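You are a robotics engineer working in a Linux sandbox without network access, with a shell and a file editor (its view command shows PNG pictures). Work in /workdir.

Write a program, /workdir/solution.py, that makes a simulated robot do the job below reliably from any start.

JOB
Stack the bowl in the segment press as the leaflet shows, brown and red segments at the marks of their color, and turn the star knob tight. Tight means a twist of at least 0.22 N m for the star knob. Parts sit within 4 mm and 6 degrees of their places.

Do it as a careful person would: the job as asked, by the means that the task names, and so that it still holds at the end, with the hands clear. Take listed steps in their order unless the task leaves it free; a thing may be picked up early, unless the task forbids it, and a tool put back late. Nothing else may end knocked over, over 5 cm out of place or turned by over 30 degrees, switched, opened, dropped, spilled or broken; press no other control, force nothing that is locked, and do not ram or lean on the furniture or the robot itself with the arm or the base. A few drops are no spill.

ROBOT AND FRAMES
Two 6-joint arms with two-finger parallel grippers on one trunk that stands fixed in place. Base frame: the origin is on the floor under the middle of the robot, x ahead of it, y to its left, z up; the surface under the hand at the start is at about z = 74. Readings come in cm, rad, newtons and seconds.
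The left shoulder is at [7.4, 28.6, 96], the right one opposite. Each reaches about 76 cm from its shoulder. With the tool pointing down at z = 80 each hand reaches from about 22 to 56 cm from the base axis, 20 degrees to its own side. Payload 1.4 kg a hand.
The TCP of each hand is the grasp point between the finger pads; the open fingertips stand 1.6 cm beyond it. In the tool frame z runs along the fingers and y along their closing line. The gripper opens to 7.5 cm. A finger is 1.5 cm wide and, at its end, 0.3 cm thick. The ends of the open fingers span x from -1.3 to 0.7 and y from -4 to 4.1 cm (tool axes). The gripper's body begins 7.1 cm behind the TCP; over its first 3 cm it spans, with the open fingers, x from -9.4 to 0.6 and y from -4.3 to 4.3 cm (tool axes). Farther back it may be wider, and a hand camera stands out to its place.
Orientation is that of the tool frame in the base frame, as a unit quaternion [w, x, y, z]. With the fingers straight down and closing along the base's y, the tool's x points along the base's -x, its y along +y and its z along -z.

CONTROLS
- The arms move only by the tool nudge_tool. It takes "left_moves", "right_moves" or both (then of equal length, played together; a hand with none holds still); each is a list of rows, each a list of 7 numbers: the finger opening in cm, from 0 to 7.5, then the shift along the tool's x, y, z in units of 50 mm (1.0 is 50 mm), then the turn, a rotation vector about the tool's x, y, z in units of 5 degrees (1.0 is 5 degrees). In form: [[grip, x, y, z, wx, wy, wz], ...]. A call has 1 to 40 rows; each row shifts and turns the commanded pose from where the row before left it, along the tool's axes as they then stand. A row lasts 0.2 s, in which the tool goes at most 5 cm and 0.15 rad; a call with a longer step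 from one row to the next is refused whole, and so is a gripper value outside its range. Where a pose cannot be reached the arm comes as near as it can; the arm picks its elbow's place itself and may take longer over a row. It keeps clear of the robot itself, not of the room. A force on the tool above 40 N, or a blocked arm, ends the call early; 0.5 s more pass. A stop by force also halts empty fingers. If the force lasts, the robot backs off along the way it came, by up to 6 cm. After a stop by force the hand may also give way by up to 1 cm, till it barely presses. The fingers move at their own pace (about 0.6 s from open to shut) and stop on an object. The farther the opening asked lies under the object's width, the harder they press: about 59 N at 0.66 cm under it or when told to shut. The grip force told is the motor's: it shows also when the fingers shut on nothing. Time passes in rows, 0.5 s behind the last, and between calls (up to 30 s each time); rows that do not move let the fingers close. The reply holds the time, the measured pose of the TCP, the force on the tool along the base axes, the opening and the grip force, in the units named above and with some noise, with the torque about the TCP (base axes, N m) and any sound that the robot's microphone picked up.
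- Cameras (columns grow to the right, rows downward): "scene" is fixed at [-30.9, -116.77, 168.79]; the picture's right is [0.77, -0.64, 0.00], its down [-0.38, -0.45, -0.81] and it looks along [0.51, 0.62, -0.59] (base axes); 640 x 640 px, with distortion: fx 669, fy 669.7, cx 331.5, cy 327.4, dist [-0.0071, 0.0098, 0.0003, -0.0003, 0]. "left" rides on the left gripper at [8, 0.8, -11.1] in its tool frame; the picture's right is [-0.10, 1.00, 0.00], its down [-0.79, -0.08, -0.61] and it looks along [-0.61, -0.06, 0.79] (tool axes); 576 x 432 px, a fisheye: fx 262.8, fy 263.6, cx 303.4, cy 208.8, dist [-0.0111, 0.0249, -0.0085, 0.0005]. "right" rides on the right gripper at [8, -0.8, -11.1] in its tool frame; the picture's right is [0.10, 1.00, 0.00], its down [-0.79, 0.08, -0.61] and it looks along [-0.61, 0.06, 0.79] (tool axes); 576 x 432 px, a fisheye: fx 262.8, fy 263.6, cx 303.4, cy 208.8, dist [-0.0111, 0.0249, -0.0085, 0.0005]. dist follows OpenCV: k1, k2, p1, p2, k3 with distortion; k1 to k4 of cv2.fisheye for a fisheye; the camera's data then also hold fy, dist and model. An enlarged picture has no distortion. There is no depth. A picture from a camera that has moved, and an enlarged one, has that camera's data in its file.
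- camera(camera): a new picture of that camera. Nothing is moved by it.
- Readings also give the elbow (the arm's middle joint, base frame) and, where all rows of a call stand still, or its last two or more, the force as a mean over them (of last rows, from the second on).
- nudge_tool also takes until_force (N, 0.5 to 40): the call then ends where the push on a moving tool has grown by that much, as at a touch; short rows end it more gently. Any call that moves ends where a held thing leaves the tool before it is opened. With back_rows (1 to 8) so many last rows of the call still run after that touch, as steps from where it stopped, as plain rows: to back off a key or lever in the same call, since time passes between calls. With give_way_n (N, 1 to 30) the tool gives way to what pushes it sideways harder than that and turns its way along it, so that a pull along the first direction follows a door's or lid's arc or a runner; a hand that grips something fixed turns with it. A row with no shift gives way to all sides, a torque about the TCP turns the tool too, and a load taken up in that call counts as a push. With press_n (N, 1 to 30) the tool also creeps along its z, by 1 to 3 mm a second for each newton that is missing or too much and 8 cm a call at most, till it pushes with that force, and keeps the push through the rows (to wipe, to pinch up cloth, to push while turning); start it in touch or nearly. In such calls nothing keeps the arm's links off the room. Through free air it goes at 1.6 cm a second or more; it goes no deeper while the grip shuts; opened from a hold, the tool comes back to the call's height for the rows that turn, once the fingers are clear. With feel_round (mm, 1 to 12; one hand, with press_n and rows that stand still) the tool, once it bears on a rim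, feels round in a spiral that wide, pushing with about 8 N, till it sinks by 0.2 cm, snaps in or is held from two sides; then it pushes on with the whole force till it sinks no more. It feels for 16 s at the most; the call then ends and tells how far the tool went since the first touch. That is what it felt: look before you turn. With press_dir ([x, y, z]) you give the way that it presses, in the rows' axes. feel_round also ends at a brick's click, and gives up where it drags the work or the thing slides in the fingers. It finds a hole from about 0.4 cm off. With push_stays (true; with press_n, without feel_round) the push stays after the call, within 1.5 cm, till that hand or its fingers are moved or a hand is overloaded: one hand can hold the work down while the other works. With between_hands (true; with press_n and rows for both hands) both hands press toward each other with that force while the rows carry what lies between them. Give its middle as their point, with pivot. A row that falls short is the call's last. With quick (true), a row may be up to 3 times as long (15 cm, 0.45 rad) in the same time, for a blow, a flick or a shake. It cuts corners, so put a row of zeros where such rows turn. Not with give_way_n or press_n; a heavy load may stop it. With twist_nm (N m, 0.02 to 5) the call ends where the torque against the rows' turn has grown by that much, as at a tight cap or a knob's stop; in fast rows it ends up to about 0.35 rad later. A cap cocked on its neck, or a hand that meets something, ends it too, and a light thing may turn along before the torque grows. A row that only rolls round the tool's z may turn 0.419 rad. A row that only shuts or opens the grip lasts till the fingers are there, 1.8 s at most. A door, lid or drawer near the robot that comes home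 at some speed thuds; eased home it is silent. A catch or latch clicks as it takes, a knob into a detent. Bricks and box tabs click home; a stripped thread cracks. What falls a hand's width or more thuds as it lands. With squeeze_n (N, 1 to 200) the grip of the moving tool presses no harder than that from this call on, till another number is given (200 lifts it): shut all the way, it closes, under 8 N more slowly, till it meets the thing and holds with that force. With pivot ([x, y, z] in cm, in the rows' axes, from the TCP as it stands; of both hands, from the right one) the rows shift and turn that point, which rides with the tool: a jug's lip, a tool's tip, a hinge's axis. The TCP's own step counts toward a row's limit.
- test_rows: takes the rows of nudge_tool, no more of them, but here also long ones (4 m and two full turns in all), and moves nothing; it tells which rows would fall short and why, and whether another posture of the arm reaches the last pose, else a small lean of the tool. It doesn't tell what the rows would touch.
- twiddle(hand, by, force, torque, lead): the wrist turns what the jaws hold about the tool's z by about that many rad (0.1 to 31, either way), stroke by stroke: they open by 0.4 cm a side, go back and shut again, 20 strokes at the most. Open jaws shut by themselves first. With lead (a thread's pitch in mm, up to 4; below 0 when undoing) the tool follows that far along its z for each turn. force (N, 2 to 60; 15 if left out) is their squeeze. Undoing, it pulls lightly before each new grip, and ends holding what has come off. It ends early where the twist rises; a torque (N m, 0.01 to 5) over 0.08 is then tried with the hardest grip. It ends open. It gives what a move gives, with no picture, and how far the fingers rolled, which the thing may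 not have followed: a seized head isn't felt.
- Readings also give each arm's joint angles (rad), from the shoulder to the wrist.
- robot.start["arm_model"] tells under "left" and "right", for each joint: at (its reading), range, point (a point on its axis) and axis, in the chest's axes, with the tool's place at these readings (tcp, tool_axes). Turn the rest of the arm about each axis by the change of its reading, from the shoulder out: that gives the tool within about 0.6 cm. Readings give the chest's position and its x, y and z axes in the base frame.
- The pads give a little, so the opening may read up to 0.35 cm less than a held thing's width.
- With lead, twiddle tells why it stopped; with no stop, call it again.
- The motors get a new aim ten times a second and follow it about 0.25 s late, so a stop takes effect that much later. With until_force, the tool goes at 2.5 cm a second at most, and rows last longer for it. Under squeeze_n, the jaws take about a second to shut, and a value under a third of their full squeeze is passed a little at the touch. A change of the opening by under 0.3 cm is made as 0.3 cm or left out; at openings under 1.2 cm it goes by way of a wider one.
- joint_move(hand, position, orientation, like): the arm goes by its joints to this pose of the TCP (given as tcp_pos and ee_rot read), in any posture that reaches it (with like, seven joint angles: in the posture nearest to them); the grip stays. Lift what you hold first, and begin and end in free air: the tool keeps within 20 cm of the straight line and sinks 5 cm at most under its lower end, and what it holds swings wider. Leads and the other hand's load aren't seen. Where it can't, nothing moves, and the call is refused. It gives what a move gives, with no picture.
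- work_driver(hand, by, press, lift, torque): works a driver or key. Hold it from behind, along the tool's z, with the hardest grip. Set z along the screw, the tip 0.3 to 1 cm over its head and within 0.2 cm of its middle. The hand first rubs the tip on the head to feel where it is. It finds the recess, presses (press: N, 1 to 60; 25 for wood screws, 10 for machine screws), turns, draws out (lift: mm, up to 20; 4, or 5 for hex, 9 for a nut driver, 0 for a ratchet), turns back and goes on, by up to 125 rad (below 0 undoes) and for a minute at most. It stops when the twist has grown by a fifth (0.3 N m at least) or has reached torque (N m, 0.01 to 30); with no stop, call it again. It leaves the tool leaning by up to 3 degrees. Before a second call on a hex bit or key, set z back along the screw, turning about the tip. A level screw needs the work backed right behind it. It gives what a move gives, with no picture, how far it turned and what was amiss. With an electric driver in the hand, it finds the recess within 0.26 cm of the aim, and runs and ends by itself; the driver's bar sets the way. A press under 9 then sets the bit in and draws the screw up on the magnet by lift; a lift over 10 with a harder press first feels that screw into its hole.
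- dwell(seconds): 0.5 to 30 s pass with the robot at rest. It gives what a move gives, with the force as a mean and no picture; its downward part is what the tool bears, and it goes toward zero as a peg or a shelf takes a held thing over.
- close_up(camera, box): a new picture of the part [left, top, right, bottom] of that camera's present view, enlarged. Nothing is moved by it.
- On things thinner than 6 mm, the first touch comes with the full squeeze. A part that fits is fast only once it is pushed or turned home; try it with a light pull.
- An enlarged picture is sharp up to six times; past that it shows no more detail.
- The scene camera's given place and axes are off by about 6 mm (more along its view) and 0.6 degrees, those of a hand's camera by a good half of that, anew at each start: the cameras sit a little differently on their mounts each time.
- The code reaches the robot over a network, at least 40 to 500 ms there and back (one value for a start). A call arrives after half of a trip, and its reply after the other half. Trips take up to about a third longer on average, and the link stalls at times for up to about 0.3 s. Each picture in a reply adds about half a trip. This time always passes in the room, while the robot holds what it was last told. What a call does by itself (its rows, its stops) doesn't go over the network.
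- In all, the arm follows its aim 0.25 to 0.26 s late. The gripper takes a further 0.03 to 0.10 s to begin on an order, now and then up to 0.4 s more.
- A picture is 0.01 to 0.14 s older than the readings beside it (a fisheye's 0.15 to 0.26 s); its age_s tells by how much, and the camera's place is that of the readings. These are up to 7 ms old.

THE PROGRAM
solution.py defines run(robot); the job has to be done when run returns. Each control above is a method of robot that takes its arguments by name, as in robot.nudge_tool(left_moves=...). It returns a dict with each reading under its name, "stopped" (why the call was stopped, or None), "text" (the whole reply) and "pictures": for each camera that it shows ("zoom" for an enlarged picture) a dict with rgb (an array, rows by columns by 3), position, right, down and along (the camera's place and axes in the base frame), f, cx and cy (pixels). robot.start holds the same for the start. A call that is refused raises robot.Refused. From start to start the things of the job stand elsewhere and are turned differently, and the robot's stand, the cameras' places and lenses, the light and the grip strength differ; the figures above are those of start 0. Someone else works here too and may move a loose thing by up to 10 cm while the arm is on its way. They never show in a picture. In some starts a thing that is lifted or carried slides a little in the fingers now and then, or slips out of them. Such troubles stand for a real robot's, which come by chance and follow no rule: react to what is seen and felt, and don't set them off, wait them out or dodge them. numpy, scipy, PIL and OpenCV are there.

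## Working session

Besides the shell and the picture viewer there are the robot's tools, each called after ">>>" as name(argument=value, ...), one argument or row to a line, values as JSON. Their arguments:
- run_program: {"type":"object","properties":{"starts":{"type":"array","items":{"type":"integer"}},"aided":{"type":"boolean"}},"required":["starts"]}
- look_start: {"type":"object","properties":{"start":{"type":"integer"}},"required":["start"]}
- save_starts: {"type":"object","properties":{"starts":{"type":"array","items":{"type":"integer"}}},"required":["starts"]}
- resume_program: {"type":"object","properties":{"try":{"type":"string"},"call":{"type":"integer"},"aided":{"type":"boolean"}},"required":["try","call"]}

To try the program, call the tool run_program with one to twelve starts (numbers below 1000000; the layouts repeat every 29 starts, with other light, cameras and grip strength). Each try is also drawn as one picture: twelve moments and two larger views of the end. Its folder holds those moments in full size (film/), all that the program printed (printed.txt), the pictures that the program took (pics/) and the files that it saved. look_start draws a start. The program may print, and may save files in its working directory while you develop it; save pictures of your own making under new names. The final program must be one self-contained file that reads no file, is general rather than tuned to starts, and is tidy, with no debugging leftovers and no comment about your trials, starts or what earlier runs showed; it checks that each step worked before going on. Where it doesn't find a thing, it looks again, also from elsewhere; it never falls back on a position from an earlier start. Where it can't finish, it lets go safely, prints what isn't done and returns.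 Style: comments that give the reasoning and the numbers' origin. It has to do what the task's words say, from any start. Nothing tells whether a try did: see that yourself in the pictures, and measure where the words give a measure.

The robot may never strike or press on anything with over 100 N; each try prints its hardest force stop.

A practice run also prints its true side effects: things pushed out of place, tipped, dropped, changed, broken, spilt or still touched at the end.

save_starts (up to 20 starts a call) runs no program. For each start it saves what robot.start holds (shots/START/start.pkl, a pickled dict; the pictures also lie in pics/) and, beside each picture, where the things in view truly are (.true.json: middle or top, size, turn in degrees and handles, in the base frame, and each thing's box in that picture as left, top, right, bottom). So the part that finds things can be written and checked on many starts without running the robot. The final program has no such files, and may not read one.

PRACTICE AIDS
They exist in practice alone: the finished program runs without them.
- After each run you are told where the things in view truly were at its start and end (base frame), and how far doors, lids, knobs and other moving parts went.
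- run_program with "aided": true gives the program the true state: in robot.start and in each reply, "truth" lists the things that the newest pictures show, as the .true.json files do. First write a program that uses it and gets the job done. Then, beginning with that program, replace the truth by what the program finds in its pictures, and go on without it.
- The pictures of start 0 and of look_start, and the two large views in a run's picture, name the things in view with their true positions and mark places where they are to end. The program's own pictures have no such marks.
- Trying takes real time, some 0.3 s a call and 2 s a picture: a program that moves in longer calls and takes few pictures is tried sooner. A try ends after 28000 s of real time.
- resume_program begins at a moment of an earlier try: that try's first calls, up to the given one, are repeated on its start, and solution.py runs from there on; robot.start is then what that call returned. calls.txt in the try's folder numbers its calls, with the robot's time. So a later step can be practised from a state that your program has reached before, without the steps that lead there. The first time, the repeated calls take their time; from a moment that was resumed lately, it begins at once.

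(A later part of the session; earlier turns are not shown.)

```bash
cd /workdir/dev; cat hook.py; cat brief.sh
```

```text
import pickle, time, traceback, os, io, sys
np.set_printoptions(suppress=True,linewidth=200,precision=1)
LOG=[]; NZ=[0]; JOB=[None]; TRACE=open('trace.txt','w'); T0=time.process_time(); W0=time.time(); W=[W0]; CALLS=[0]; TRUTH=[None]
RESUME=globals().get('RESUME'); CAP=globals().get('CAP',4500)
def now(): return max(a.reply['t'] for a in JOB[0].arms) if JOB[0] else 0
def say(*a): print(f'{now():6.1f} z{NZ[0]-1}',*[np.round(x,2) if isinstance(x,float) else x for x in a],file=TRACE,flush=True)
def save_log(): pickle.dump(LOG,open('log.pkl','wb'))
def state(a): return dict(side=a.side,aim=a.aim.copy(),read=a.read.copy(),errors=a.errors.copy(),opening=a.opening,grip=a.grip,force=a.force,torque=a.reply[a.side+'_torque'],mount=a.mount.copy(),t=a.reply['t'],grey=a.grey.copy(),tool=a.tool,learnt=a.learnt.copy())
def wrapm(cls,name):
    def deco(f):
        old=getattr(cls,name); setattr(cls,name,lambda self,*a,**k:f(old,self,*a,**k))
    return deco
MM=[10,10,10,57,57,57]
class Spy:
    def __init__(self,robot): self.robot=robot; self.start=robot.start; self.Refused=robot.Refused
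    def __getattr__(self,name):
        f=getattr(self.robot,name)
        def call(**k):
            if CALLS[1:]==[]: CALLS.append(0); r=f(**k); CALLS[0]+=1; W[0]=time.time(); return r
            if time.time()-W[0]>CAP: raise Stuck('dev: wall time')
            CALLS[0]+=1; r=f(**k); t=r.get('text','')
            if 'truth' in r: TRUTH[0]=r['truth']
            extra=' '.join(l for l in t.split('\n') if not l.startswith(('left_','right_','chest','t:','left joints','right joints')))
            if r.get('stopped') or name in('twiddle','work_driver') or 'feel_round' in k or any(w in t for w in('short','cannot','sound','thud','reach','click')): say('   !!',name,extra.replace('; the commanded pose is now the measured one','')[:500])
            return r
        return call
@wrapm(Arm,'play')
def _(old,self,rows,**o):
    before=state(self); out=old(self,rows,**o)
    LOG.append(dict(state(self),what='play',before=before,aims=np.array([r[0] for r in rows]),stopped=out,options=o,mode=MODE[0]))
    return out
MODE=[None]
@wrapm(Arm,'follow')
def _(old,self,path,*a,**k):
    MODE[0]=dict(free=k.get('free',True),goal=path[-1].copy(),start=self.joints,n=len(path)); out=old(self,path,*a,**k); MODE[0]=None; return out
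@wrapm(Arm,'window')
def _(old,self,low,high):
    v=old(self,low,high); v.number=NZ[0]; NZ[0]+=1
    LOG.append(dict(state(self),what='view',zoom=v.number,pose=v.pose.copy(),low=low,high=high,truth=TRUTH[0],press=JOB[0] and JOB[0].room.press)); return v
def notefit(what,view,kind,fit,**k):
    if fit.pose is not None: LOG.append(dict(what='fit',tag=what,zoom=view.number,kind=kind,pose=inverse(view.pose)@fit.pose,match=fit.match,score=fit.score,count=fit.count,**k))
@wrapm(Arm,'find_mount')
def _(old,self):
    m=self.mount.copy(); ok=old(self); say('mount',self.side,ok,gap(m,self.mount)*[10,10,10,1000,1000,1000]); return ok
@wrapm(Gauge,'update')
def _(old,self,arm,view,fit):
    e=gap(fit.pose,self.press); old(self,arm,view,fit); notefit('press',view,'press',fit)
    if fit.match<.55 or (JOB[0].room.ground is not None and norm(e[:3])>.6): say('   press',arm.side,fit.match,fit.count,e*MM)
@wrapm(Lookout,'see_press')
def _(old,self,*a):
    T=old(self,*a)
    if T is None: say('   PRESS NOT SEEN')
    return T
@wrapm(Lookout,'see_held')
def _(old,self,view,plan,doubt):
    g=plan.grip; fit=old(self,view,plan,doubt); notefit('held',view,plan.thing.kind.name,fit); loose=doubt==-1
    A,B=inverse(g),inverse(plan.grip); d=gap(A,B)*MM
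    if loose or np.abs(d).max()>.8 or fit.match<.5: say('   held',fit.match,fit.count,d,'open',plan.arm.opening)
    return fit
@wrapm(Lookout,'refit')
def _(old,self,view,thing,careful):
    fit=old(self,view,thing,careful); notefit('rest',view,thing.kind.name,fit); d=gap(thing.pose,thing.kind.like(fit.pose,thing.pose))*MM
    if careful or fit.score<.6 or np.abs(d).max()>15: say('   refit','TARGET' if careful else '',thing.kind.name,thing.pose[:3,3],fit.score,d)
    return fit
@wrapm(Lookout,'hunt')
def _(old,self,thing,*a):
    say('HUNT',thing.kind.name,None if thing.pose is None else thing.pose[:3,3],*a); old(self,thing,*a); say('  ->',thing.lost or thing.pose[:3,3])
def tilt_of(T): return round(float(np.degrees(np.arccos(min(1,abs(T[2,2]))))))
@wrapm(Lookout,'prepare')
def _(old,self):
    JOB[0]=self
    if RESUME: return load_state(self)
    old(self); say('press',self.room.press[:3,3],yaw_of(self.room.press)/DEG,'board',self.room.ground.pose[:2,3],self.room.ground.half)
    say('map',' '.join(f"{t.kind.name[0]}{t.kind.name.split()[-1][0]}"+('LOST' if t.lost else f"{t.pose[:2,3].round().astype(int)}t{tilt_of(t.pose)}") for t in self.room.things))
KINDS={k.name:k for k in STOCK}
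def dump_state(job):
    room=job.room; seats=[s for step in job.steps for s in step]
    arms=[{k:(v if k!='reply' else {n:x for n,x in v.items() if n!='pictures'}) for k,v in a.__dict__.items() if k not in('robot','chain','errors','lens','load','other')} for a in job.arms]
    things=[dict(t.__dict__,kind=t.kind.name,at=[i for i,s in enumerate(seats) if s.thing is t]) for t in room.things]
    g=room.ground
    pickle.dump(dict(arms=arms,things=things,press=room.press,gauge=(job.gauge.state,job.gauge.covariance),ground=dict(pose=g.pose,half=g.half,corners=g.corners,field=g.field.corners,solids=g.solids.corners)),open(f'state_{CALLS[0]}.pkl','wb'))
def load_state(job):
    d=pickle.loads(RESUME['state']) if isinstance(RESUME,dict) else RESUME; room=job.room; seats=[s for step in job.steps for s in step]
    for a,s in zip(job.arms,d['arms']): a.__dict__.update(s)
    job.gauge.state[:]=d['gauge'][0]; job.gauge.covariance=d['gauge'][1]; room.press=d['press']
    room.ground=g=Ground.__new__(Ground); g.__dict__.update(d['ground']); g.field=Solids(g.field); g.solids=Solids(g.solids)
    for s in d['things']:
        t=Thing(KINDS[s['kind']],None); t.__dict__.update({k:v for k,v in s.items() if k not in('kind','at')}); room.things.append(t)
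        for i in s['at']: seats[i].thing=t
def lean(T): return round(float(np.degrees(np.arccos(min(1,-T[2,2])))))
def tell(p): return f'{p.arm.side} -> '+(f'seat {yaw_of(p.seat.pose)/DEG:.0f}' if p.seat else f'{p.target[:2,3]} t{tilt_of(p.target)}')+f' effort {p.effort} lean {lean(p.tool)}'
@wrapm(Job,'choose')
def _(old,self,seats):
    if max(t.failures for t in self.room.things)>4.5: raise Stuck('dev: too many failures')
    save_log(); dump_state(self); c=CALLS[0]; p=old(self,seats); t=p.thing
    say(f'PLAN [call {c}] {t.kind.name} {t.pose[:3,3]} t{tilt_of(t.pose)} lean {lean(t.pose@p.grip)} pinch {p.pinches.index(p.pinch)} {tell(p)} cost {p.cost:.0f} cpu {time.process_time()-T0:.0f} wall {time.time()-W0:.0f}'); return p
@wrapm(Job,'replan')
def _(old,self,plan,aside):
    say('REPLAN',aside); ok=old(self,plan,aside); say('  ->',ok and tell(plan)); return ok
@wrapm(Job,'set_aside')
def _(old,self,plan): say('SET ASIDE'); old(self,plan)
@wrapm(Lookout,'review')
def _(old,self,t): say('REVIEW',t.kind.name); old(self,t)
@wrapm(Gauge,'level')
def _(old,self,arm,view,fit,h):
    z=fit.pose[2,3]; old(self,arm,view,fit,h)
    if abs(z-h)>.2: say('   level',arm.side,(z-h)*10,(fit.pose[2,3]-h)*10)
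@wrapm(Job,'pick')
def _(old,self,plan):
    ok=old(self,plan)
    if not ok: say('PICK FAILED',plan.arm.opening)
    return ok
@wrapm(Job,'inspect')
def _(old,self,*a):
    try: return old(self,*a)
    except Slipped: say('SLIPPED',a[0].arm.opening,a[0].arm.tool[:3,3]); raise
@wrapm(Room,'route')
def _(old,self,arm,goal,*a):
    w=old(self,arm,goal,*a)
    if not w[1]: say('   NO ROUTE' if w[0] is None else '   narrow',arm.side,arm.tool[:3,3],arm.tool_at(goal)[:3,3])
    return w
_run=run
def run(robot):
    spy=Spy(robot)
    if RESUME: spy.start=pickle.loads(RESUME['start']); CALLS[0]=RESUME['call']
    pickle.dump({k:v for k,v in spy.start.items()},open('start.pkl','wb'))
    try: _run(spy)
    except Exception: say(traceback.format_exc()); print(traceback.format_exc()[-400:])
    save_log(); say('END cpu',time.process_time()-T0,'wall',time.time()-W0)
#!/bin/bash
# brief.sh PREFIX: incidents per try
cd /workdir/runs
for d in $1_start*; do echo "== $d $(cat $d/printed.txt | head -3 | tr '\n' ' ') $(grep 'knob at' $d/trace.txt | tail -1 | cut -c8-) plans $(grep -c PLAN.\\[ $d/trace.txt) stalls $(grep -c stall $d/trace.txt)"
grep -E "HUNT|NOT SEEN|!!|ASIDE|SLIP|FAIL|Trace|Error|REVIEW|HOOK|NO ROUTE|REPLAN|pull" $d/trace.txt | grep -v "twist\|torque" | sed 's/nudge_tool//; s/  */ /g; s/^ *[0-9.]* //' | cut -c1-${2:-75} | tr '\n' '|'; echo; done
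```

```bash
cd /workdir/dev; cat src/10_geometry.py src/20_shapes.py src/30_view.py
```

```text
import collections
import contextlib
import copy
import functools
import itertools

import cv2
import numpy as np
from scipy.spatial import ConvexHull
from scipy.spatial.transform import Rotation

# ---------------------------------------------------------------------------------------------
# Rigid motions. Lengths are in cm, angles in rad, poses are 4 x 4 matrices.
# ---------------------------------------------------------------------------------------------
X, Y, Z = np.eye(3)
DEG = np.pi / 180


def unit(v):
    v = np.asarray(v, float)
    return v / np.maximum(np.linalg.norm(v, axis=-1, keepdims=True), 1e-12)


def norm(v):
    return float(np.linalg.norm(v))


def turn(vector):
    """The rotation matrix of a rotation vector."""
    return cv2.Rodrigues(np.asarray(vector, float).copy())[0]


def turn_vector(matrix):
    return Rotation.from_matrix(matrix).as_rotvec()


def turn_onto(a, b):
    """The least rotation that takes direction a to direction b."""
    axis = np.cross(a, b)
    return turn(unit(axis) * np.arctan2(norm(axis), np.dot(a, b)))


def pose(rotation=None, place=(0, 0, 0)):
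    out = np.eye(4)
    if rotation is not None:
        out[:3, :3] = rotation
    out[:3, 3] = place
    return out


def shift(place):
    return pose(None, place)


def spin(vector):
    return pose(turn(vector))


def inverse(T):
    return np.linalg.inv(T)


def carry(T, points):
    return np.asarray(points, float) @ T[:3, :3].T + T[:3, 3]


def nudged(T, step):
    """T shifted by step[:3] and turned about its own origin by step[3:], both in the outer axes."""
    return pose(turn(step[3:]) @ T[:3, :3], T[:3, 3] + step[:3])


def gap(T, goal):
    """The step for which nudged(T, step) is the goal."""
    return np.r_[goal[:3, 3] - T[:3, 3], turn_vector(goal[:3, :3] @ T[:3, :3].T)]


def polar(radius, angle, z=0.0):
    return np.array([radius * np.cos(angle), radius * np.sin(angle), z])


def wrap(angle, period=2 * np.pi):
    return (angle + period / 2) % period - period / 2


def yaw_of(T):
    return np.arctan2(T[1, 0], T[0, 0])
# ---------------------------------------------------------------------------------------------
# Shapes: edges to be matched with pictures, and convex solids that hide or hinder.
# ---------------------------------------------------------------------------------------------
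class Solids:
    """A union of convex solids, each given by its corner points."""

    def __init__(self, corners):
        self.corners = [np.asarray(c, float) for c in corners]
        planes = [np.unique(ConvexHull(c).equations.round(4), axis=0) for c in self.corners]
        most = max(len(p) for p in planes)
        self.planes = np.array([np.vstack([p, np.repeat(p[:1], most - len(p), 0)]) for p in planes])
        self.points = np.vstack(self.corners)
        self.low, self.high = self.points.min(0), self.points.max(0)
        self.middle = (self.low + self.high) / 2
        self.radius = float(np.linalg.norm(self.points - self.middle, axis=1).max())

    def skin(self):
        """Points along the edges and across the faces, closer together on small things."""
        spacing, points = np.clip(self.radius / 11, 0.55, 8), [self.points]
        for corners in self.corners:
            for a, b in {tuple(sorted(pair)) for face in ConvexHull(corners).simplices
                         for pair in zip(face, np.roll(face, 1))}:
                points.append(np.linspace(corners[a], corners[b], int(norm(corners[a] - corners[b]) / spacing) + 2))
        points = np.vstack(points)
        return points[np.unique(np.round(points / (0.5 * spacing)), axis=0, return_index=True)[1]]

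    def distance(self, points):
        """A lower bound of each point's distance from the solids; negative inside."""
        return (self.planes[:, :, :3] @ points.T + self.planes[:, :, 3:]).max(1).min(0)

    def hides(self, points, eye, grown=-0.03):
        """Which points are hidden from the eye. Shrunk a little, a solid spares its own edges."""
        at_point = self.planes[:, :, :3] @ points.T + self.planes[:, :, 3:] - grown
        at_eye = (self.planes[:, :, :3] @ eye + self.planes[:, :, 3] - grown)[:, :, None]
        slope = at_eye - at_point
        cut = -at_point / np.where(np.abs(slope) < 1e-9, 1e-9, slope)
        enter = np.where(slope <= -1e-9, cut, 0).max(1)
        leave = np.where(slope > -1e-9, cut, 1).min(1)
        return (enter < leave).any(0)


def apart(body, other, most):
    """The distance between two bodies, or most if it is more. A body is a pair of solids and their pose."""
    (a, A), (b, B) = body, other
    T = inverse(A) @ B
    if norm(np.maximum(np.abs(carry(T, b.middle) - a.middle) - (a.high - a.middle), 0)) < b.radius + most:
        for solids, points in ((a, carry(T, b.skin)), (b, carry(inverse(T), a.skin))):
            points = points[((points > solids.low - most) & (points < solids.high + most)).all(1)]
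            most = min(most, solids.distance(points).min()) if len(points) and most > 0 else most
    return most


class Shape:
    """Edges are (start, end, one face's normal, the other's, round); a round one shows only as an outline."""

    def __init__(self, edges, solids, spacing=0.2):
        rows = []
        for a, b, n1, n2, is_round in edges:
            count = max(1, round(norm(b - a) / spacing))
            for t in (np.arange(count) + 0.5) / count:
                rows.append(np.r_[a + t * (b - a), unit(b - a), unit(n1), unit(n2), is_round])
        rows = np.array(rows)
        self.points, self.along, self.n1, self.n2 = (rows[:, i:i + 3] for i in (0, 3, 6, 9))
        self.round = rows[:, 12] > 0
        self.solids = Solids(solids)
        self.corners = self.solids.points
        self.radius = float(np.linalg.norm(self.corners, axis=1).max())

    def visible(self, eye):
        """The numbers of the edge points that the eye sees, and which of them lie on the outline."""
        sight = unit(eye - self.points)
        front1, front2 = (sight * self.n1).sum(1) > 0, (sight * self.n2).sum(1) > 0
        outline = front1 != front2
        index = np.flatnonzero(np.where(self.round, outline, front1 | front2))
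        index = index[~self.solids.hides(self.points[index], eye)]
        return index, outline[index]

    def joined(self, others):
        """This shape together with others, each given with its pose in this one's frame."""
        whole, parts = copy.copy(self), [(self, np.eye(4))] + others
        whole.points = np.vstack([carry(T, shape.points) for shape, T in parts])
        for name in ("along", "n1", "n2"):
            setattr(whole, name, np.vstack([getattr(shape, name) @ T[:3, :3].T for shape, T in parts]))
        whole.round = np.concatenate([shape.round for shape, _ in parts])
        whole.solids = Solids([carry(T, corners) for shape, T in parts for corners in shape.solids.corners])
        return whole


def prism_corners(polygon, low, high):
    return np.array([[x, y, z] for z in (low, high) for x, y in polygon])


def box(x0, x1, y0, y1, low, high):
    return prism_corners(rectangle(x0, x1, y0, y1), low, high)


def prism_edges(polygon, low, high):
    """The edges of a counter-clockwise polygon drawn out along z."""
    p = np.c_[polygon, np.zeros(len(polygon))]
    sides = unit(np.cross(np.roll(p, -1, 0) - p, Z))
    edges = []
    for i, a in enumerate(p):
        b = p[(i + 1) % len(p)]
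        edges += [(a + low * Z, b + low * Z, sides[i], -Z, False), (a + high * Z, b + high * Z, sides[i], Z, False),
                  (a + low * Z, a + high * Z, sides[i], sides[i - 1], sides[i] @ sides[i - 1] > np.cos(25 * DEG))]
    return edges


def regular(radius, sides=24, phase=0.0):
    return [polar(radius, phase + 2 * np.pi * i / sides)[:2] for i in range(sides)]


def rectangle(x0, x1, y0, y1):
    return [(x0, y0), (x1, y0), (x1, y1), (x0, y1)]


def painted(polygon, z, facing=Z):
    """The border of a mark or a hole on a level face."""
    p = np.c_[polygon, np.full(len(polygon), z)]
    return [(a, b, facing, facing, False) for a, b in zip(p, np.roll(p, -1, 0))]


def placed(T, edges):
    R = T[:3, :3]
    return [(carry(T, a), carry(T, b), R @ n1, R @ n2, r) for a, b, n1, n2, r in edges]


# ---------------------------------------------------------------------------------------------
# Pictures, and fitting a shape's edges to them.
# ---------------------------------------------------------------------------------------------
def camera_pose(picture):
    axes = np.array([picture["right"], picture["down"], picture["along"]]).T
    return pose(Rotation.from_matrix(axes).as_matrix(), picture["position"])


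# Each material's colours lie along a line in (ln R/G, ln G/B), with the grey of the board at zero.
HUES = {"grey": (-0.02, -0.02, 0.04, 0.03), "green": (-0.22, 0.18, -0.14, 0.22), "maple": (0.05, 0.19, 0.26, 0.5),
        "walnut": (0.19, 0.1, 0.41, 0.35), "padauk": (0.58, 0.12, 1.0, 0.38), "orange": (0.56, 0.48, 0.83, 1.2),
        "yellow": (0.12, 0.85, 0.25, 1.5)}


def hue_table():
    grid = np.stack(np.mgrid[:256, :256], -1) / 100 - 0.6
    distances = []
    for line in HUES.values():
        start, span = np.array(line[:2]), np.subtract(line[2:], line[:2])
        share = np.clip((grid - start) @ span / (span @ span), 0, 1)
        distances.append(np.linalg.norm(grid - start - share[..., None] * span, axis=-1))
    return np.argmin(distances, 0)


HUE_TABLE = hue_table()


def chroma(rgb, grey):
    logs = np.log((rgb + np.float32(4)) / np.asarray(grey, np.float32))
    return logs[..., :2] - logs[..., 1:]


class View:
    """A square picture free of distortion, with the pose of its camera and a mask of what the hand hides."""

    def __init__(self, rgb, f, centre, camera, grey):
        self.rgb, self.f, self.centre, self.pose, self.grey = rgb, float(f), np.array(centre, float), camera, grey
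        self.size = rgb.shape[0]
        self.blind = np.zeros(rgb.shape[:2], np.uint8)
        self.maps = {}

    def smooth(self):
        return cv2.GaussianBlur(self.rgb.astype(np.float32), (0, 0), 1.2)

    def slopes(self):
        """Slopes relative to the brightness around, so that a contrast is the same in light and in shade
        (the 14 keeps the grain in black down), split into brightness and two colour parts."""
        around = cv2.blur(cv2.blur(self.smooth, (13, 13)), (13, 13)) + 14
        mix = np.array([[1 / 3, 1 / 3, 1 / 3], [1.3, -1.3, 0], [0, 1.3, -1.3]], np.float32)
        return [cv2.transform(cv2.Sobel(self.smooth, -1, *order, scale=1 / 8) / around, mix)
                for order in ((1, 0), (0, 1))]

    def hues(self):
        index = np.clip((chroma(self.smooth, self.grey) + 0.6) * 100, 0, 255).astype(np.uint8)
        return HUE_TABLE[index[..., 0], index[..., 1]]

    def mask(self, colour):
        return self.hues == list(HUES).index(colour)

    def edge_map(self, sector, width):
        """From 0 to 1, whether an edge with one of eight directions passes within about width pixels."""
        if (sector, width) not in self.maps:
            nx, ny = float(np.cos(sector * np.pi / 8)), float(np.sin(sector * np.pi / 8))
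            dx, dy = self.slopes
            power = np.maximum(np.square(dx * nx + dy * ny).sum(-1) - 2 * np.square(dy * nx - dx * ny).sum(-1), 0)
            strength = np.where(self.blind > 0, 0.3, power / (power + 0.03 ** 2)).astype(np.float32)
            self.maps[sector, width] = cv2.blur(cv2.dilate(strength, np.ones((width, width))), (width, width))
        return self.maps[sector, width]

    def towards(self, point, radius, scale):
        """The view of a camera in the same place that looks straight at a point, at scale pixels per cm."""
        size, distance = int(2 * radius * scale) + 1, norm(point - self.eye)
        camera = pose(turn_onto(self.pose[:3, 2], unit(point - self.eye)) @ self.pose[:3, :3], self.eye)
        part = View(np.zeros((size, size, 3)), scale * distance, [size // 2] * 2, camera, self.grey)
        pixels = self.project(self.eye + 10 * part.rays(np.stack(np.mgrid[:size, :size][::-1], -1)))
        shrink = self.scale(point) / scale
        source = cv2.GaussianBlur(self.rgb, (0, 0), 0.4 * shrink) if shrink > 1.5 else self.rgb
        part.rgb = cv2.remap(source, pixels.astype(np.float32), None, cv2.INTER_LINEAR, None, cv2.BORDER_REPLICATE)
        part.blind = (~self.shows(pixels, 1)).astype(np.uint8)
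        return part

    @property
    def eye(self):
        return self.pose[:3, 3]

    def project(self, points):
        local = (np.asarray(points, float) - self.eye) @ self.pose[:3, :3]
        return self.centre + self.f * local[..., :2] / np.maximum(local[..., 2:], 0.5)

    def rays(self, pixels):
        flat = (np.asarray(pixels, float) - self.centre) / self.f
        return unit(np.concatenate([flat, np.ones_like(flat[..., :1])], -1)) @ self.pose[:3, :3].T

    def on_level(self, pixels, z):
        rays = self.rays(pixels)
        return self.eye + rays * ((z - self.eye[2]) / rays[..., 2:])

    def scale(self, point):
        """Pixels per cm at a point."""
        return self.f / max((point - self.eye) @ self.pose[:3, 2], 0.5)

    def shows(self, pixels, border=3):
        inside = ((pixels > border) & (pixels < self.size - 1 - border)).all(-1)
        index = np.clip(pixels, 0, self.size - 1).astype(int)
        return inside & (self.blind[index[..., 1], index[..., 0]] == 0)

    def silhouette(self, solids, T, first=None):
        """A mask of the solids, or of the first so many of them."""
        mask = np.zeros((self.size, self.size), np.uint8)
        for corners in solids.corners[:first]:
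            pixels = np.clip(self.project(carry(T, corners)), -4000, 4000)
            cv2.fillConvexPoly(mask, cv2.convexHull(np.round(pixels * 4).astype(np.int32)), 1, shift=2)
        return mask

    def contrast(self, pixels, normals):
        """How strong an edge with that normal is at those pixels; crossing edges count against it."""
        where = pixels.astype(np.float32)
        dx, dy = (cv2.remap(s, where, None, cv2.INTER_LINEAR) for s in self.slopes)
        nx, ny = normals[..., :1].astype(np.float32), normals[..., 1:].astype(np.float32)
        across, along = dx * nx + dy * ny, dy * nx - dx * ny
        return np.sqrt(np.maximum((across ** 2).sum(-1) - 2 * (along ** 2).sum(-1), 0))


class Outline:
    """The edge points of a posed shape that a view shows, with their normals in the picture."""

    def __init__(self, view, shape, T, hiders=(), most=700):
        index, outer = shape.visible(carry(inverse(T), view.eye))
        keep = view.shows(view.project(carry(T, shape.points[index])))
        for solids, where in hiders:
            back = inverse(where)
            keep &= ~solids.hides(carry(back @ T, shape.points[index]), carry(back, view.eye), 0.03)
        stride = int(keep.sum()) // most + 1
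        self.index, self.outer = index[keep][::stride], outer[keep][::stride]
        self.points = carry(T, shape.points[self.index])
        self.pixels = view.project(self.points)
        along = shape.along[self.index] @ T[:3, :3].T
        self.normals = unit(view.project(self.points + 0.01 * along) - self.pixels)[:, ::-1] * [1, -1]
        # The points of an edge that runs along the line of sight crowd together, so they count for less.
        self.weights = np.linalg.norm(np.cross(along, unit(self.points - view.eye)), axis=1) + 0.01
        self.view, self.origin = view, T[:3, 3]

    def __len__(self):
        return len(self.index)

    def jacobian(self):
        """How far each point moves along its normal for a step of the shape (see nudged)."""
        view = self.view
        local = (self.points - view.eye) @ view.pose[:3, :3]
        outward = -(self.normals * local[:, :2]).sum(1) / local[:, 2]
        push = (view.f / local[:, 2:] * np.c_[self.normals, outward]) @ view.pose[:3, :3].T
        return np.c_[push, np.cross(self.points - self.origin, push)]

    def edges(self, reach):
        """The picture's edges on each normal: their offsets in pixels, and weights from 0 to 1."""
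        offsets = np.arange(-reach - 1, reach + 2)
        pixels = self.pixels[:, None] + offsets[None, :, None] * self.normals[:, None]
        along = 2.0 * (self.normals[:, ::-1] * [1, -1])[:, None]
        strength = sum(self.view.contrast(pixels + k * along, self.normals[:, None]) for k in (-1, 0, 1)) / 3
        before, here, after = strength[:, :-2], strength[:, 1:-1], strength[:, 2:]
        peak = (here > before) & (here >= after) & self.view.shows(pixels[:, 1:-1])
        fine = 0.5 * (before - after) / np.minimum(before - 2 * here + after, -1e-6)
        # After the blur, a step of 10 % in tone rises by 0.025 a pixel; grain stays under half of that.
        return offsets[1:-1] + np.clip(fine, -0.5, 0.5), peak * here ** 2 / (here ** 2 + 0.02 ** 2) * (here > 0.006)


class Fit:
    """A pose found in a picture. match is the share of the visible edge points that lie on an edge."""

    def __init__(self, T, match=0.0, count=0, information=None):
        self.pose, self.match, self.count, self.information = T, match, count, information
        self.score = 0.0


def fit_edges(view, shape, guess, spread, reach=8, hiders=(), prior=None):
    """Pull a shape's edges onto the picture's, first softly from reach pixels away, then sharply.

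    spread (six values, as a step) tells how far the pose may be from prior, which is guess unless given.
    """
    T, prior = guess, guess if prior is None else prior
    stiffness = np.diag(1 / np.square(spread)) if np.ndim(spread) == 1 else np.linalg.inv(spread)
    widths = np.geomspace(max(reach / 2, 1.2), 0.9, 3 if reach < 8 else 4)
    for width in widths:
        outline = Outline(view, shape, T, hiders)
        if len(outline) < 12:
            return Fit(guess)
        offsets, weights = outline.edges(int(2.5 * width) + 2)
        J, step, pull = outline.jacobian(), np.zeros(6), gap(T, prior)
        # Neighbouring points share their errors, so all of them count as 40 independent ones at the most.
        share = min(1.0, 40 / len(outline)) / width ** 2
        for _ in range(8):
            near = weights * np.exp(-0.5 * ((offsets - (J @ step)[:, None]) / width) ** 2)
            total = near.sum(1)
            target = (near * offsets).sum(1) / np.maximum(total, 1e-9)
            trust = share * outline.weights * total / (total + 0.25)
            information = J.T @ (trust[:, None] * J)
            step = np.linalg.solve(information + stiffness, J.T @ (trust * target) + stiffness @ pull)
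        T = nudged(T, step)
    hits = (weights * (np.abs(offsets - (J @ step)[:, None]) < 1.6)).max(1)
    # One long edge fits almost anywhere, so the direction that fits worst counts as well.
    ways = np.round(np.arctan2(*outline.normals.T) / (np.pi / 4)) % 4
    shares = [outline.weights * (ways == way) / outline.weights.sum() for way in range(4)]
    worst = min(hits @ share / share.sum() for share in shares if share.sum() > 0.1)
    return Fit(T, float(0.6 * hits @ sum(shares) + 0.4 * worst), len(outline), information)


def edge_scores(outline, shifts, width):
    """The share of an outline that lies on the picture's edges, for each shift in pixels (of all or each point)."""
    sectors = np.round(np.arctan2(outline.normals[:, 1], outline.normals[:, 0]) / (np.pi / 8)).astype(int) % 8
    pixels = (outline.pixels[:, None] + shifts).astype(np.float32)
    scores = np.zeros(pixels.shape[1])
    for sector in np.unique(sectors):
        where = pixels[sectors == sector]
        scores += cv2.remap(outline.view.edge_map(sector, width), where, None, cv2.INTER_NEAREST).sum(0)
    return scores / max(len(outline), 1)


def square_grid(reach, step):
    line = step * np.arange(-(reach // step), reach // step + 1)
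    return np.stack(np.meshgrid(line, line), -1).reshape(-1, 2)


def swung(view, T, pixels):
    """T moved across the line of sight by so many pixels."""
    centre = view.project(T[:3, 3])
    return pose(T[:3, :3], view.eye + view.rays(centre + pixels) * norm(T[:3, 3] - view.eye))


def slide_onto_edges(view, shape, guess, reach, hiders=(), tries=3):
    """Poses within reach cm across the line of sight at which the shape's edges fit best."""
    pixel_reach = reach * view.scale(guess[:3, 3])
    step = max(2, int(pixel_reach / 25))
    shifts = square_grid(pixel_reach, step)
    scores = edge_scores(Outline(view, shape, guess, hiders, most=220), shifts, step // 2 * 2 + 3)
    found = []
    for _ in range(tries):
        best = shifts[scores.argmax()]
        scores[np.linalg.norm(shifts - best, axis=1) < max(8, pixel_reach / 6)] = -1
        found.append(swung(view, guess, best))
    return found


def sweep(view, shape, poses, steps, hiders=(), tries=3):
    """Each pose shifted by the step that lays its edges best on the picture's; the best few of these."""
    ranked = []
    for T in poses:
        outline = Outline(view, shape, T, hiders, 260)
        scores = edge_scores(outline, view.project(outline.points[:, None] + steps) - outline.pixels[:, None], 5)
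        ranked.append((scores.max(), shift(steps[scores.argmax()]) @ T))
    return [T for _, T in sorted(ranked, key=lambda entry: -entry[0])[:tries]]
```

```bash
cd /workdir/dev; cat src/35_press.py src/37_parts.py
```

```text
# ---------------------------------------------------------------------------------------------
# The press. Its origin is on the board under the rod, its x points at a red mark. The sizes of
# the press and of the parts are measured from enlarged pictures of them.
# ---------------------------------------------------------------------------------------------
TABLE, BOARD = 74.0, 75.5
BASE_TOP, FLOOR, BOSS_TOP, FENCE_TOP, DIVIDER_TOP, ROD_TOP = 1.96, 2.6, 3.0, 3.21, 3.5, 15.8
POCKETS = 30 * DEG * np.arange(12)  # marks alternate with plain pockets: red, plain, brown, plain
FLOOR_MARK, FENCE_MARK = rectangle(5.96, 7.34, -1.0, 1.0), rectangle(8.18, 8.74, -1.3, 1.3)


def press_shape():
    base, plate, rod = rectangle(-9.5, 9.5, -9.5, 9.5), regular(9.39, 36), regular(0.487, 16)
    boss, fence = regular(5.38 / np.cos(15 * DEG), 12, 15 * DEG), rectangle(8.02, 8.89, -1.93, 1.93)
    edges = painted(base, BASE_TOP) + painted(plate, FLOOR) + painted(boss, BOSS_TOP)
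    edges += [e for e in prism_edges(rod, BOSS_TOP + 0.3, ROD_TOP - 1.0) if e[4]]
    solids = [prism_corners(base, 0, BASE_TOP), prism_corners(regular(9.39, 12), BASE_TOP, FLOOR),
              prism_corners(boss, FLOOR, BOSS_TOP), prism_corners(regular(0.487, 8), BOSS_TOP, ROD_TOP)]
    for number, angle in enumerate(POCKETS):
        T = spin(Z * angle)
        edges += placed(T, painted(fence, FENCE_TOP))
        solids.append(carry(T, prism_corners(fence, FLOOR, FENCE_TOP)))
        solids.append(carry(T @ spin(Z * 15 * DEG), box(5.45, 8.55, -0.1, 0.1, FLOOR, DIVIDER_TOP - 0.05)))
        if number % 2 == 0:
            edges += placed(T, painted(FLOOR_MARK, FLOOR + 0.01) + painted(FENCE_MARK, FENCE_TOP + 0.01))
    for x, y in rectangle(-8.25, 8.25, -8.25, 8.25):
        edges += placed(shift([x, y, 0]), painted(regular(0.6, 6), 2.36))
    return Shape(edges, solids)


PRESS = press_shape()


def from_above(views, level, corner, cells, cell):
    """The views laid onto a level plane, rows along x and columns along y, and which cells they cover."""
    rows, columns = np.mgrid[:cells[0], :cells[1]]
    points = np.stack([corner[0] + cell * rows, corner[1] + cell * columns, np.full(rows.shape, level)], -1)
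    picture, seen = np.zeros(points.shape, np.float32), np.zeros(rows.shape, bool)
    for view in views:
        pixels = view.project(points).astype(np.float32)
        shown = view.shows(pixels) & ~seen
        smooth = cv2.GaussianBlur(view.rgb, (0, 0), 2.0)
        picture[shown] = cv2.remap(smooth, pixels, None, cv2.INTER_LINEAR)[shown]
        seen |= shown
    return picture, seen


def guess_press(views, near, reach):
    """The pose within reach of near at which a drawing of the press from above fits best, and how well."""
    cell, half = 0.5, 23
    cells = 2 * (int(reach / cell) + half) + 1
    corner = np.asarray(near[:2]) - cell * (cells // 2)
    picture, seen = from_above(views, BOARD + FLOOR, corner, (cells, cells), cell)
    if seen.sum() < 500:
        return 0.0, None
    picture[~seen] = np.median(picture[seen], axis=0)

    def features(rgb):
        red = np.maximum(rgb[..., 0] - rgb[..., 1], 0)
        return cv2.GaussianBlur(np.dstack([rgb[..., 1], 2 * red]), (0, 0), 1.0)

    picture, best = features(picture), (0.0, None)
    for yaw in np.arange(0, 120, 5) * DEG:
        drawing = np.full((2 * half + 1, 2 * half + 1, 3), 90, np.float32)
        patches = [(0, regular(9.2), (200, 200, 200))]
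        patches += [(angle, mark, (75, 60, 55) if number % 2 else (200, 60, 50))
                    for number, angle in enumerate(POCKETS[::2]) for mark in (FLOOR_MARK, FENCE_MARK)]
        for angle, polygon, colour in patches:
            pixels = (np.array(polygon) @ turn(Z * (yaw + angle))[:2, :2].T / cell + half)[:, ::-1]
            cv2.fillConvexPoly(drawing, np.round(16 * pixels).astype(np.int32), colour, shift=4)
        scores = cv2.matchTemplate(picture, features(drawing), cv2.TM_CCOEFF_NORMED)
        row, column = np.unravel_index(scores.argmax(), scores.shape)
        if scores[row, column] > best[0]:
            place = corner + cell * (np.array([row, column]) + half)
            best = float(scores[row, column]), pose(turn(Z * yaw), [*place, BOARD])
    return best


def find_press(view, near, reach):
    """Fit the empty press to a view that shows all of it. The marks repeat every 120 degrees; the base does not."""
    score, guess = guess_press([view], near, reach)
    if score < 0.3:
        return Fit(None)
    loose = [3, 3, 3, 0.1, 0.1, 0.1]
    rough = fit_edges(view, PRESS, guess, loose, 24).pose
    fits = [fit_edges(view, PRESS, rough @ spin(Z * third * 120 * DEG), loose, 8) for third in range(3)]
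    return max(fits, key=lambda fit: fit.match)


def follow_press(view, stack, T, reach):
    """Fit the press with the parts in it, if it has been shoved from T by up to reach and turned by 24 degrees."""
    turned = [T @ spin(Z * yaw * DEG) for yaw in range(-24, 25, 4)]
    starts = sweep(view, stack, turned, square_grid(reach, 0.4) @ [X, Y])
    fits = [fit_edges(view, stack, start, [1, 1, 0.6, 0.015, 0.015, 0.08], 12) for start in starts]
    return max(fits, key=lambda fit: fit.match)
# ---------------------------------------------------------------------------------------------
# The loose parts. Each has its origin at half height, with z up as it sits in the press.
# ---------------------------------------------------------------------------------------------
# The fingers close along a line through a point, on that width; their tips pass the point by depth.
Pinch = collections.namedtuple("Pinch", "point closing width depth cost")


class Kind:
    """A sort of part.

    folds: how often it repeats in a turn about z (0 if it is round). flips: whether upside down is the same.
    rests: the ways it can lie, as the direction that then points down; it may be put down in the first stands.
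    slack: by how many degrees it may be let go tilted and still fall into the intended rest.
    """

    def __init__(self, name, colour, shape, folds, flips, rests, pinches, slack=0, stands=1):
        self.name, self.colour, self.shape, self.folds, self.flips = name, colour, shape, folds, flips
        self.rests, self.slack, self.stands = unit(rests), slack, stands
        self.pinches = [Pinch(tuple(point), tuple(closing), *rest) for point, closing, *rest in pinches]
        self.solids, self.radius = shape.solids, shape.radius
        self.half = float(shape.corners[:, 2].max())
        steps = folds or 24
        self.symmetries = np.array([spin(Z * 2 * np.pi * k / steps) @ spin(X * np.pi * flip)
                                    for flip in range(1 + flips) for k in range(steps)])

    def drop(self, T):
        """How far its lowest point lies under its origin."""
        return -float((self.shape.corners @ T[2, :3]).min())

    def lying(self, down, yaw):
        """The pose in which it lies on z = 0 with that direction down."""
        R = turn(Z * yaw) @ (turn(X * np.pi) if down[2] > 0.999 else turn_onto(down, -Z))
        return pose(R, Z * self.drop(R))

    def nearest_rest(self, T):
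        """The rest that a pose is nearest to, as a direction of this very pose, and the angle to it."""
        down = -T[2, :3]
        rests = np.vstack([self.rests @ S[:3, :3].T for S in self.symmetries])
        best = rests[(rests @ down).argmax()]
        return best, float(np.arccos(min(best @ down, 1.0)))

    def like(self, T, model):
        """The description of pose T, among those that symmetry allows, which is nearest to a model pose."""
        T = max((T @ S for S in self.symmetries), key=lambda pose_: np.trace(model[:3, :3].T @ pose_[:3, :3]))
        return T if self.folds else T @ spin(Z * yaw_of(inverse(T) @ model))


def cylinder(radius, low, high, sides=24):
    return prism_edges(regular(radius, sides), low, high), [prism_corners(regular(radius, sides), low, high)]


def segment_kind(wood):
    """A twelfth of a ring, with its long face toward +x."""
    polygon = [(-1.2, -1.195), (1.2, -1.84), (1.2, 1.84), (-1.2, 1.195)]
    shape = Shape(prism_edges(polygon, -1.1, 1.1), [prism_corners(polygon, -1.1, 1.1)], 0.15)
    # The fingertips end at half height, over the press's fence. The slanted faces give a poor hold.
    pinches = [(0 * X, X, 2.4, 0.05, 0), (0 * X, Z, 2.2, 0.25, 0), (0 * X, X, 2.4, -0.4, 6), (0 * X, Z, 2.2, -0.4, 6),
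               (0.1 * X, Y, 3.4, 0.25, 13)]
    return Kind(wood + " segment", wood, shape, 1, True, [-Z, polar(1, 105 * DEG), X, -X], pinches, 20, 2)


def ring_kind(wood, outer, inner):
    """A twelve-sided ring, 1.9 high; outer and inner are the distances of its flats from the axis."""
    out, hole = (regular(r / np.cos(15 * DEG), 12, 15 * DEG) for r in (outer, inner))
    shape = Shape(prism_edges(out, -0.95, 0.95) + prism_edges(hole[::-1], -0.95, 0.95),
                  [prism_corners([out[k - 1], out[k], hole[k], hole[k - 1]], -0.95, 0.95) for k in range(12)])
    wall, width = X * (outer + inner) / 2, outer - inner
    pinches = [(wall, X, width, depth, cost) for depth, cost in ((0.45, 0), (0.1, 2), (-0.2, 5))]
    # A finger may be wider than a flat of the hole. Set in its middle, it bears evenly on the two next to it.
    pinches += [(wall + [-0.1, along, 0], X, width + 0.2, depth, cost)
                for along, depth, cost in ((0.2, 0.45, 1), (0.55, 0.45, 1), (0.75, 0.2, 2))]
    return Kind(wood + " ring", wood, shape, 12, True, [-Z], pinches)


def spider_kind():
    """A hub with three fins, whose chamfered steps lie 1 mm inside the three rings."""
    low, profile, steps = -3.55, [(1.0, -3.55)], []
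    for radius, top in ((5.1, -0.83), (4.0, 1.1), (3.0, 3.05)):
        corners = [(radius, low), (radius, top - 0.54), (radius - 0.32, top)]
        profile, steps, low = profile + corners, steps + [[(0, low), *corners, (0, top)]], top
    hub, solids = cylinder(1.13, -3.55, 3.55, 16)
    edges = [e for e in hub if e[1][2] > 0] + painted(regular(0.55, 12), 3.55)
    fin = [e for e in prism_edges(profile + [(1.0, low)], -0.31, 0.31) if max(e[0][0], e[1][0]) > 1.1]
    for angle in np.arange(3) * 120 * DEG:
        T = spin(Z * angle) @ spin(X * 90 * DEG)
        edges += placed(T, fin)
        solids += [carry(T, prism_corners(step, -0.31, 0.31)) for step in steps]
    pinches = [((r, 0, z), Y, 0.62, 0.6, cost) for r, z, cost in ((2.4, 1.2, 0), (2.9, -0.2, 0), (3.8, -1.6, 2))]
    lying = polar(np.cos(15 * DEG), 60 * DEG, np.sin(15 * DEG))
    return Kind("spider", "orange", Shape(edges, solids), 3, False, [-Z, lying], pinches, 15, 2)


def disc_kind():
    (plate, plate_solid), (foot, foot_solid) = cylinder(4.23, -1.5, 0, 36), cylinder(2.41, 0.01, 1.5)
    shape = Shape(plate + foot + painted(regular(0.55, 12), 1.5), plate_solid + foot_solid)
    pinches = [(0.75 * Z, X, 4.8, depth, cost) for depth, cost in ((0.3, 0), (0.0, 2))]
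    return Kind("base disc", "walnut", shape, 0, False, [-Z], pinches)


def washer_kind():
    edges, solids = cylinder(1.71, -0.75, 0.75)
    edges += painted(regular(0.57, 12), 0.75) + painted(regular(0.57, 12), -0.75, -Z)
    return Kind("washer", "steel", Shape(edges, solids, 0.1), 0, True, [-Z, X], [(0 * X, X, 3.42, 0.2, 0)], 35)


def knob_kind():
    """A hub under a core with six lobes. Black on black, only its outline and its top's rim can be seen."""
    hub, solids = cylinder(0.95, -1.45, -0.15, 16)
    edges = [e for e in hub if e[1][2] < -1.4 or e[4]] + painted(regular(1.5), 1.38)
    solids.append(prism_corners(regular(1.45, 12), -0.15, 1.45))
    lobe, (lobe_solid,) = cylinder(0.69, -0.15, 1.3, 16)
    for angle in POCKETS[::2]:
        T = spin(Z * angle) @ shift(X * 1.69)
        edges += placed(T, [e[:4] + (True,) for e in lobe if e[0][0] + e[1][0] > -0.5])
        solids.append(carry(T, lobe_solid))
    # It lies on its hub, on two lobes, on two lobes and the hub's rim, on its top, or on one lobe and the rim.
    rests = [-Z, polar(1, 30 * DEG), polar(0.734, 30 * DEG, -0.679), Z, polar(0.673, 0, -0.74)]
    pinches = [(0.55 * Z, Y, 4.3, 0.7, 0), (0.55 * Z, X, 4.76, 0.7, 2)]
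    return Kind("star knob", "black", Shape(edges, solids, 0.1), 6, False, rests, pinches, 10, 3)


MAPLE, WALNUT, PADAUK = (segment_kind(wood) for wood in ("maple", "walnut", "padauk"))
RINGS = [ring_kind("walnut", 7.6, 5.2), ring_kind("maple", 6.5, 4.1), ring_kind("padauk", 5.4, 3.1)]
SPIDER, DISC, WASHER, KNOB = spider_kind(), disc_kind(), washer_kind(), knob_kind()
# How many there are, the largest first: a piece of a ring could otherwise pass for a segment.
STOCK = {**dict.fromkeys([*RINGS, SPIDER, DISC], 1), MAPLE: 6, WALNUT: 3, PADAUK: 3, KNOB: 1, WASHER: 1}
```

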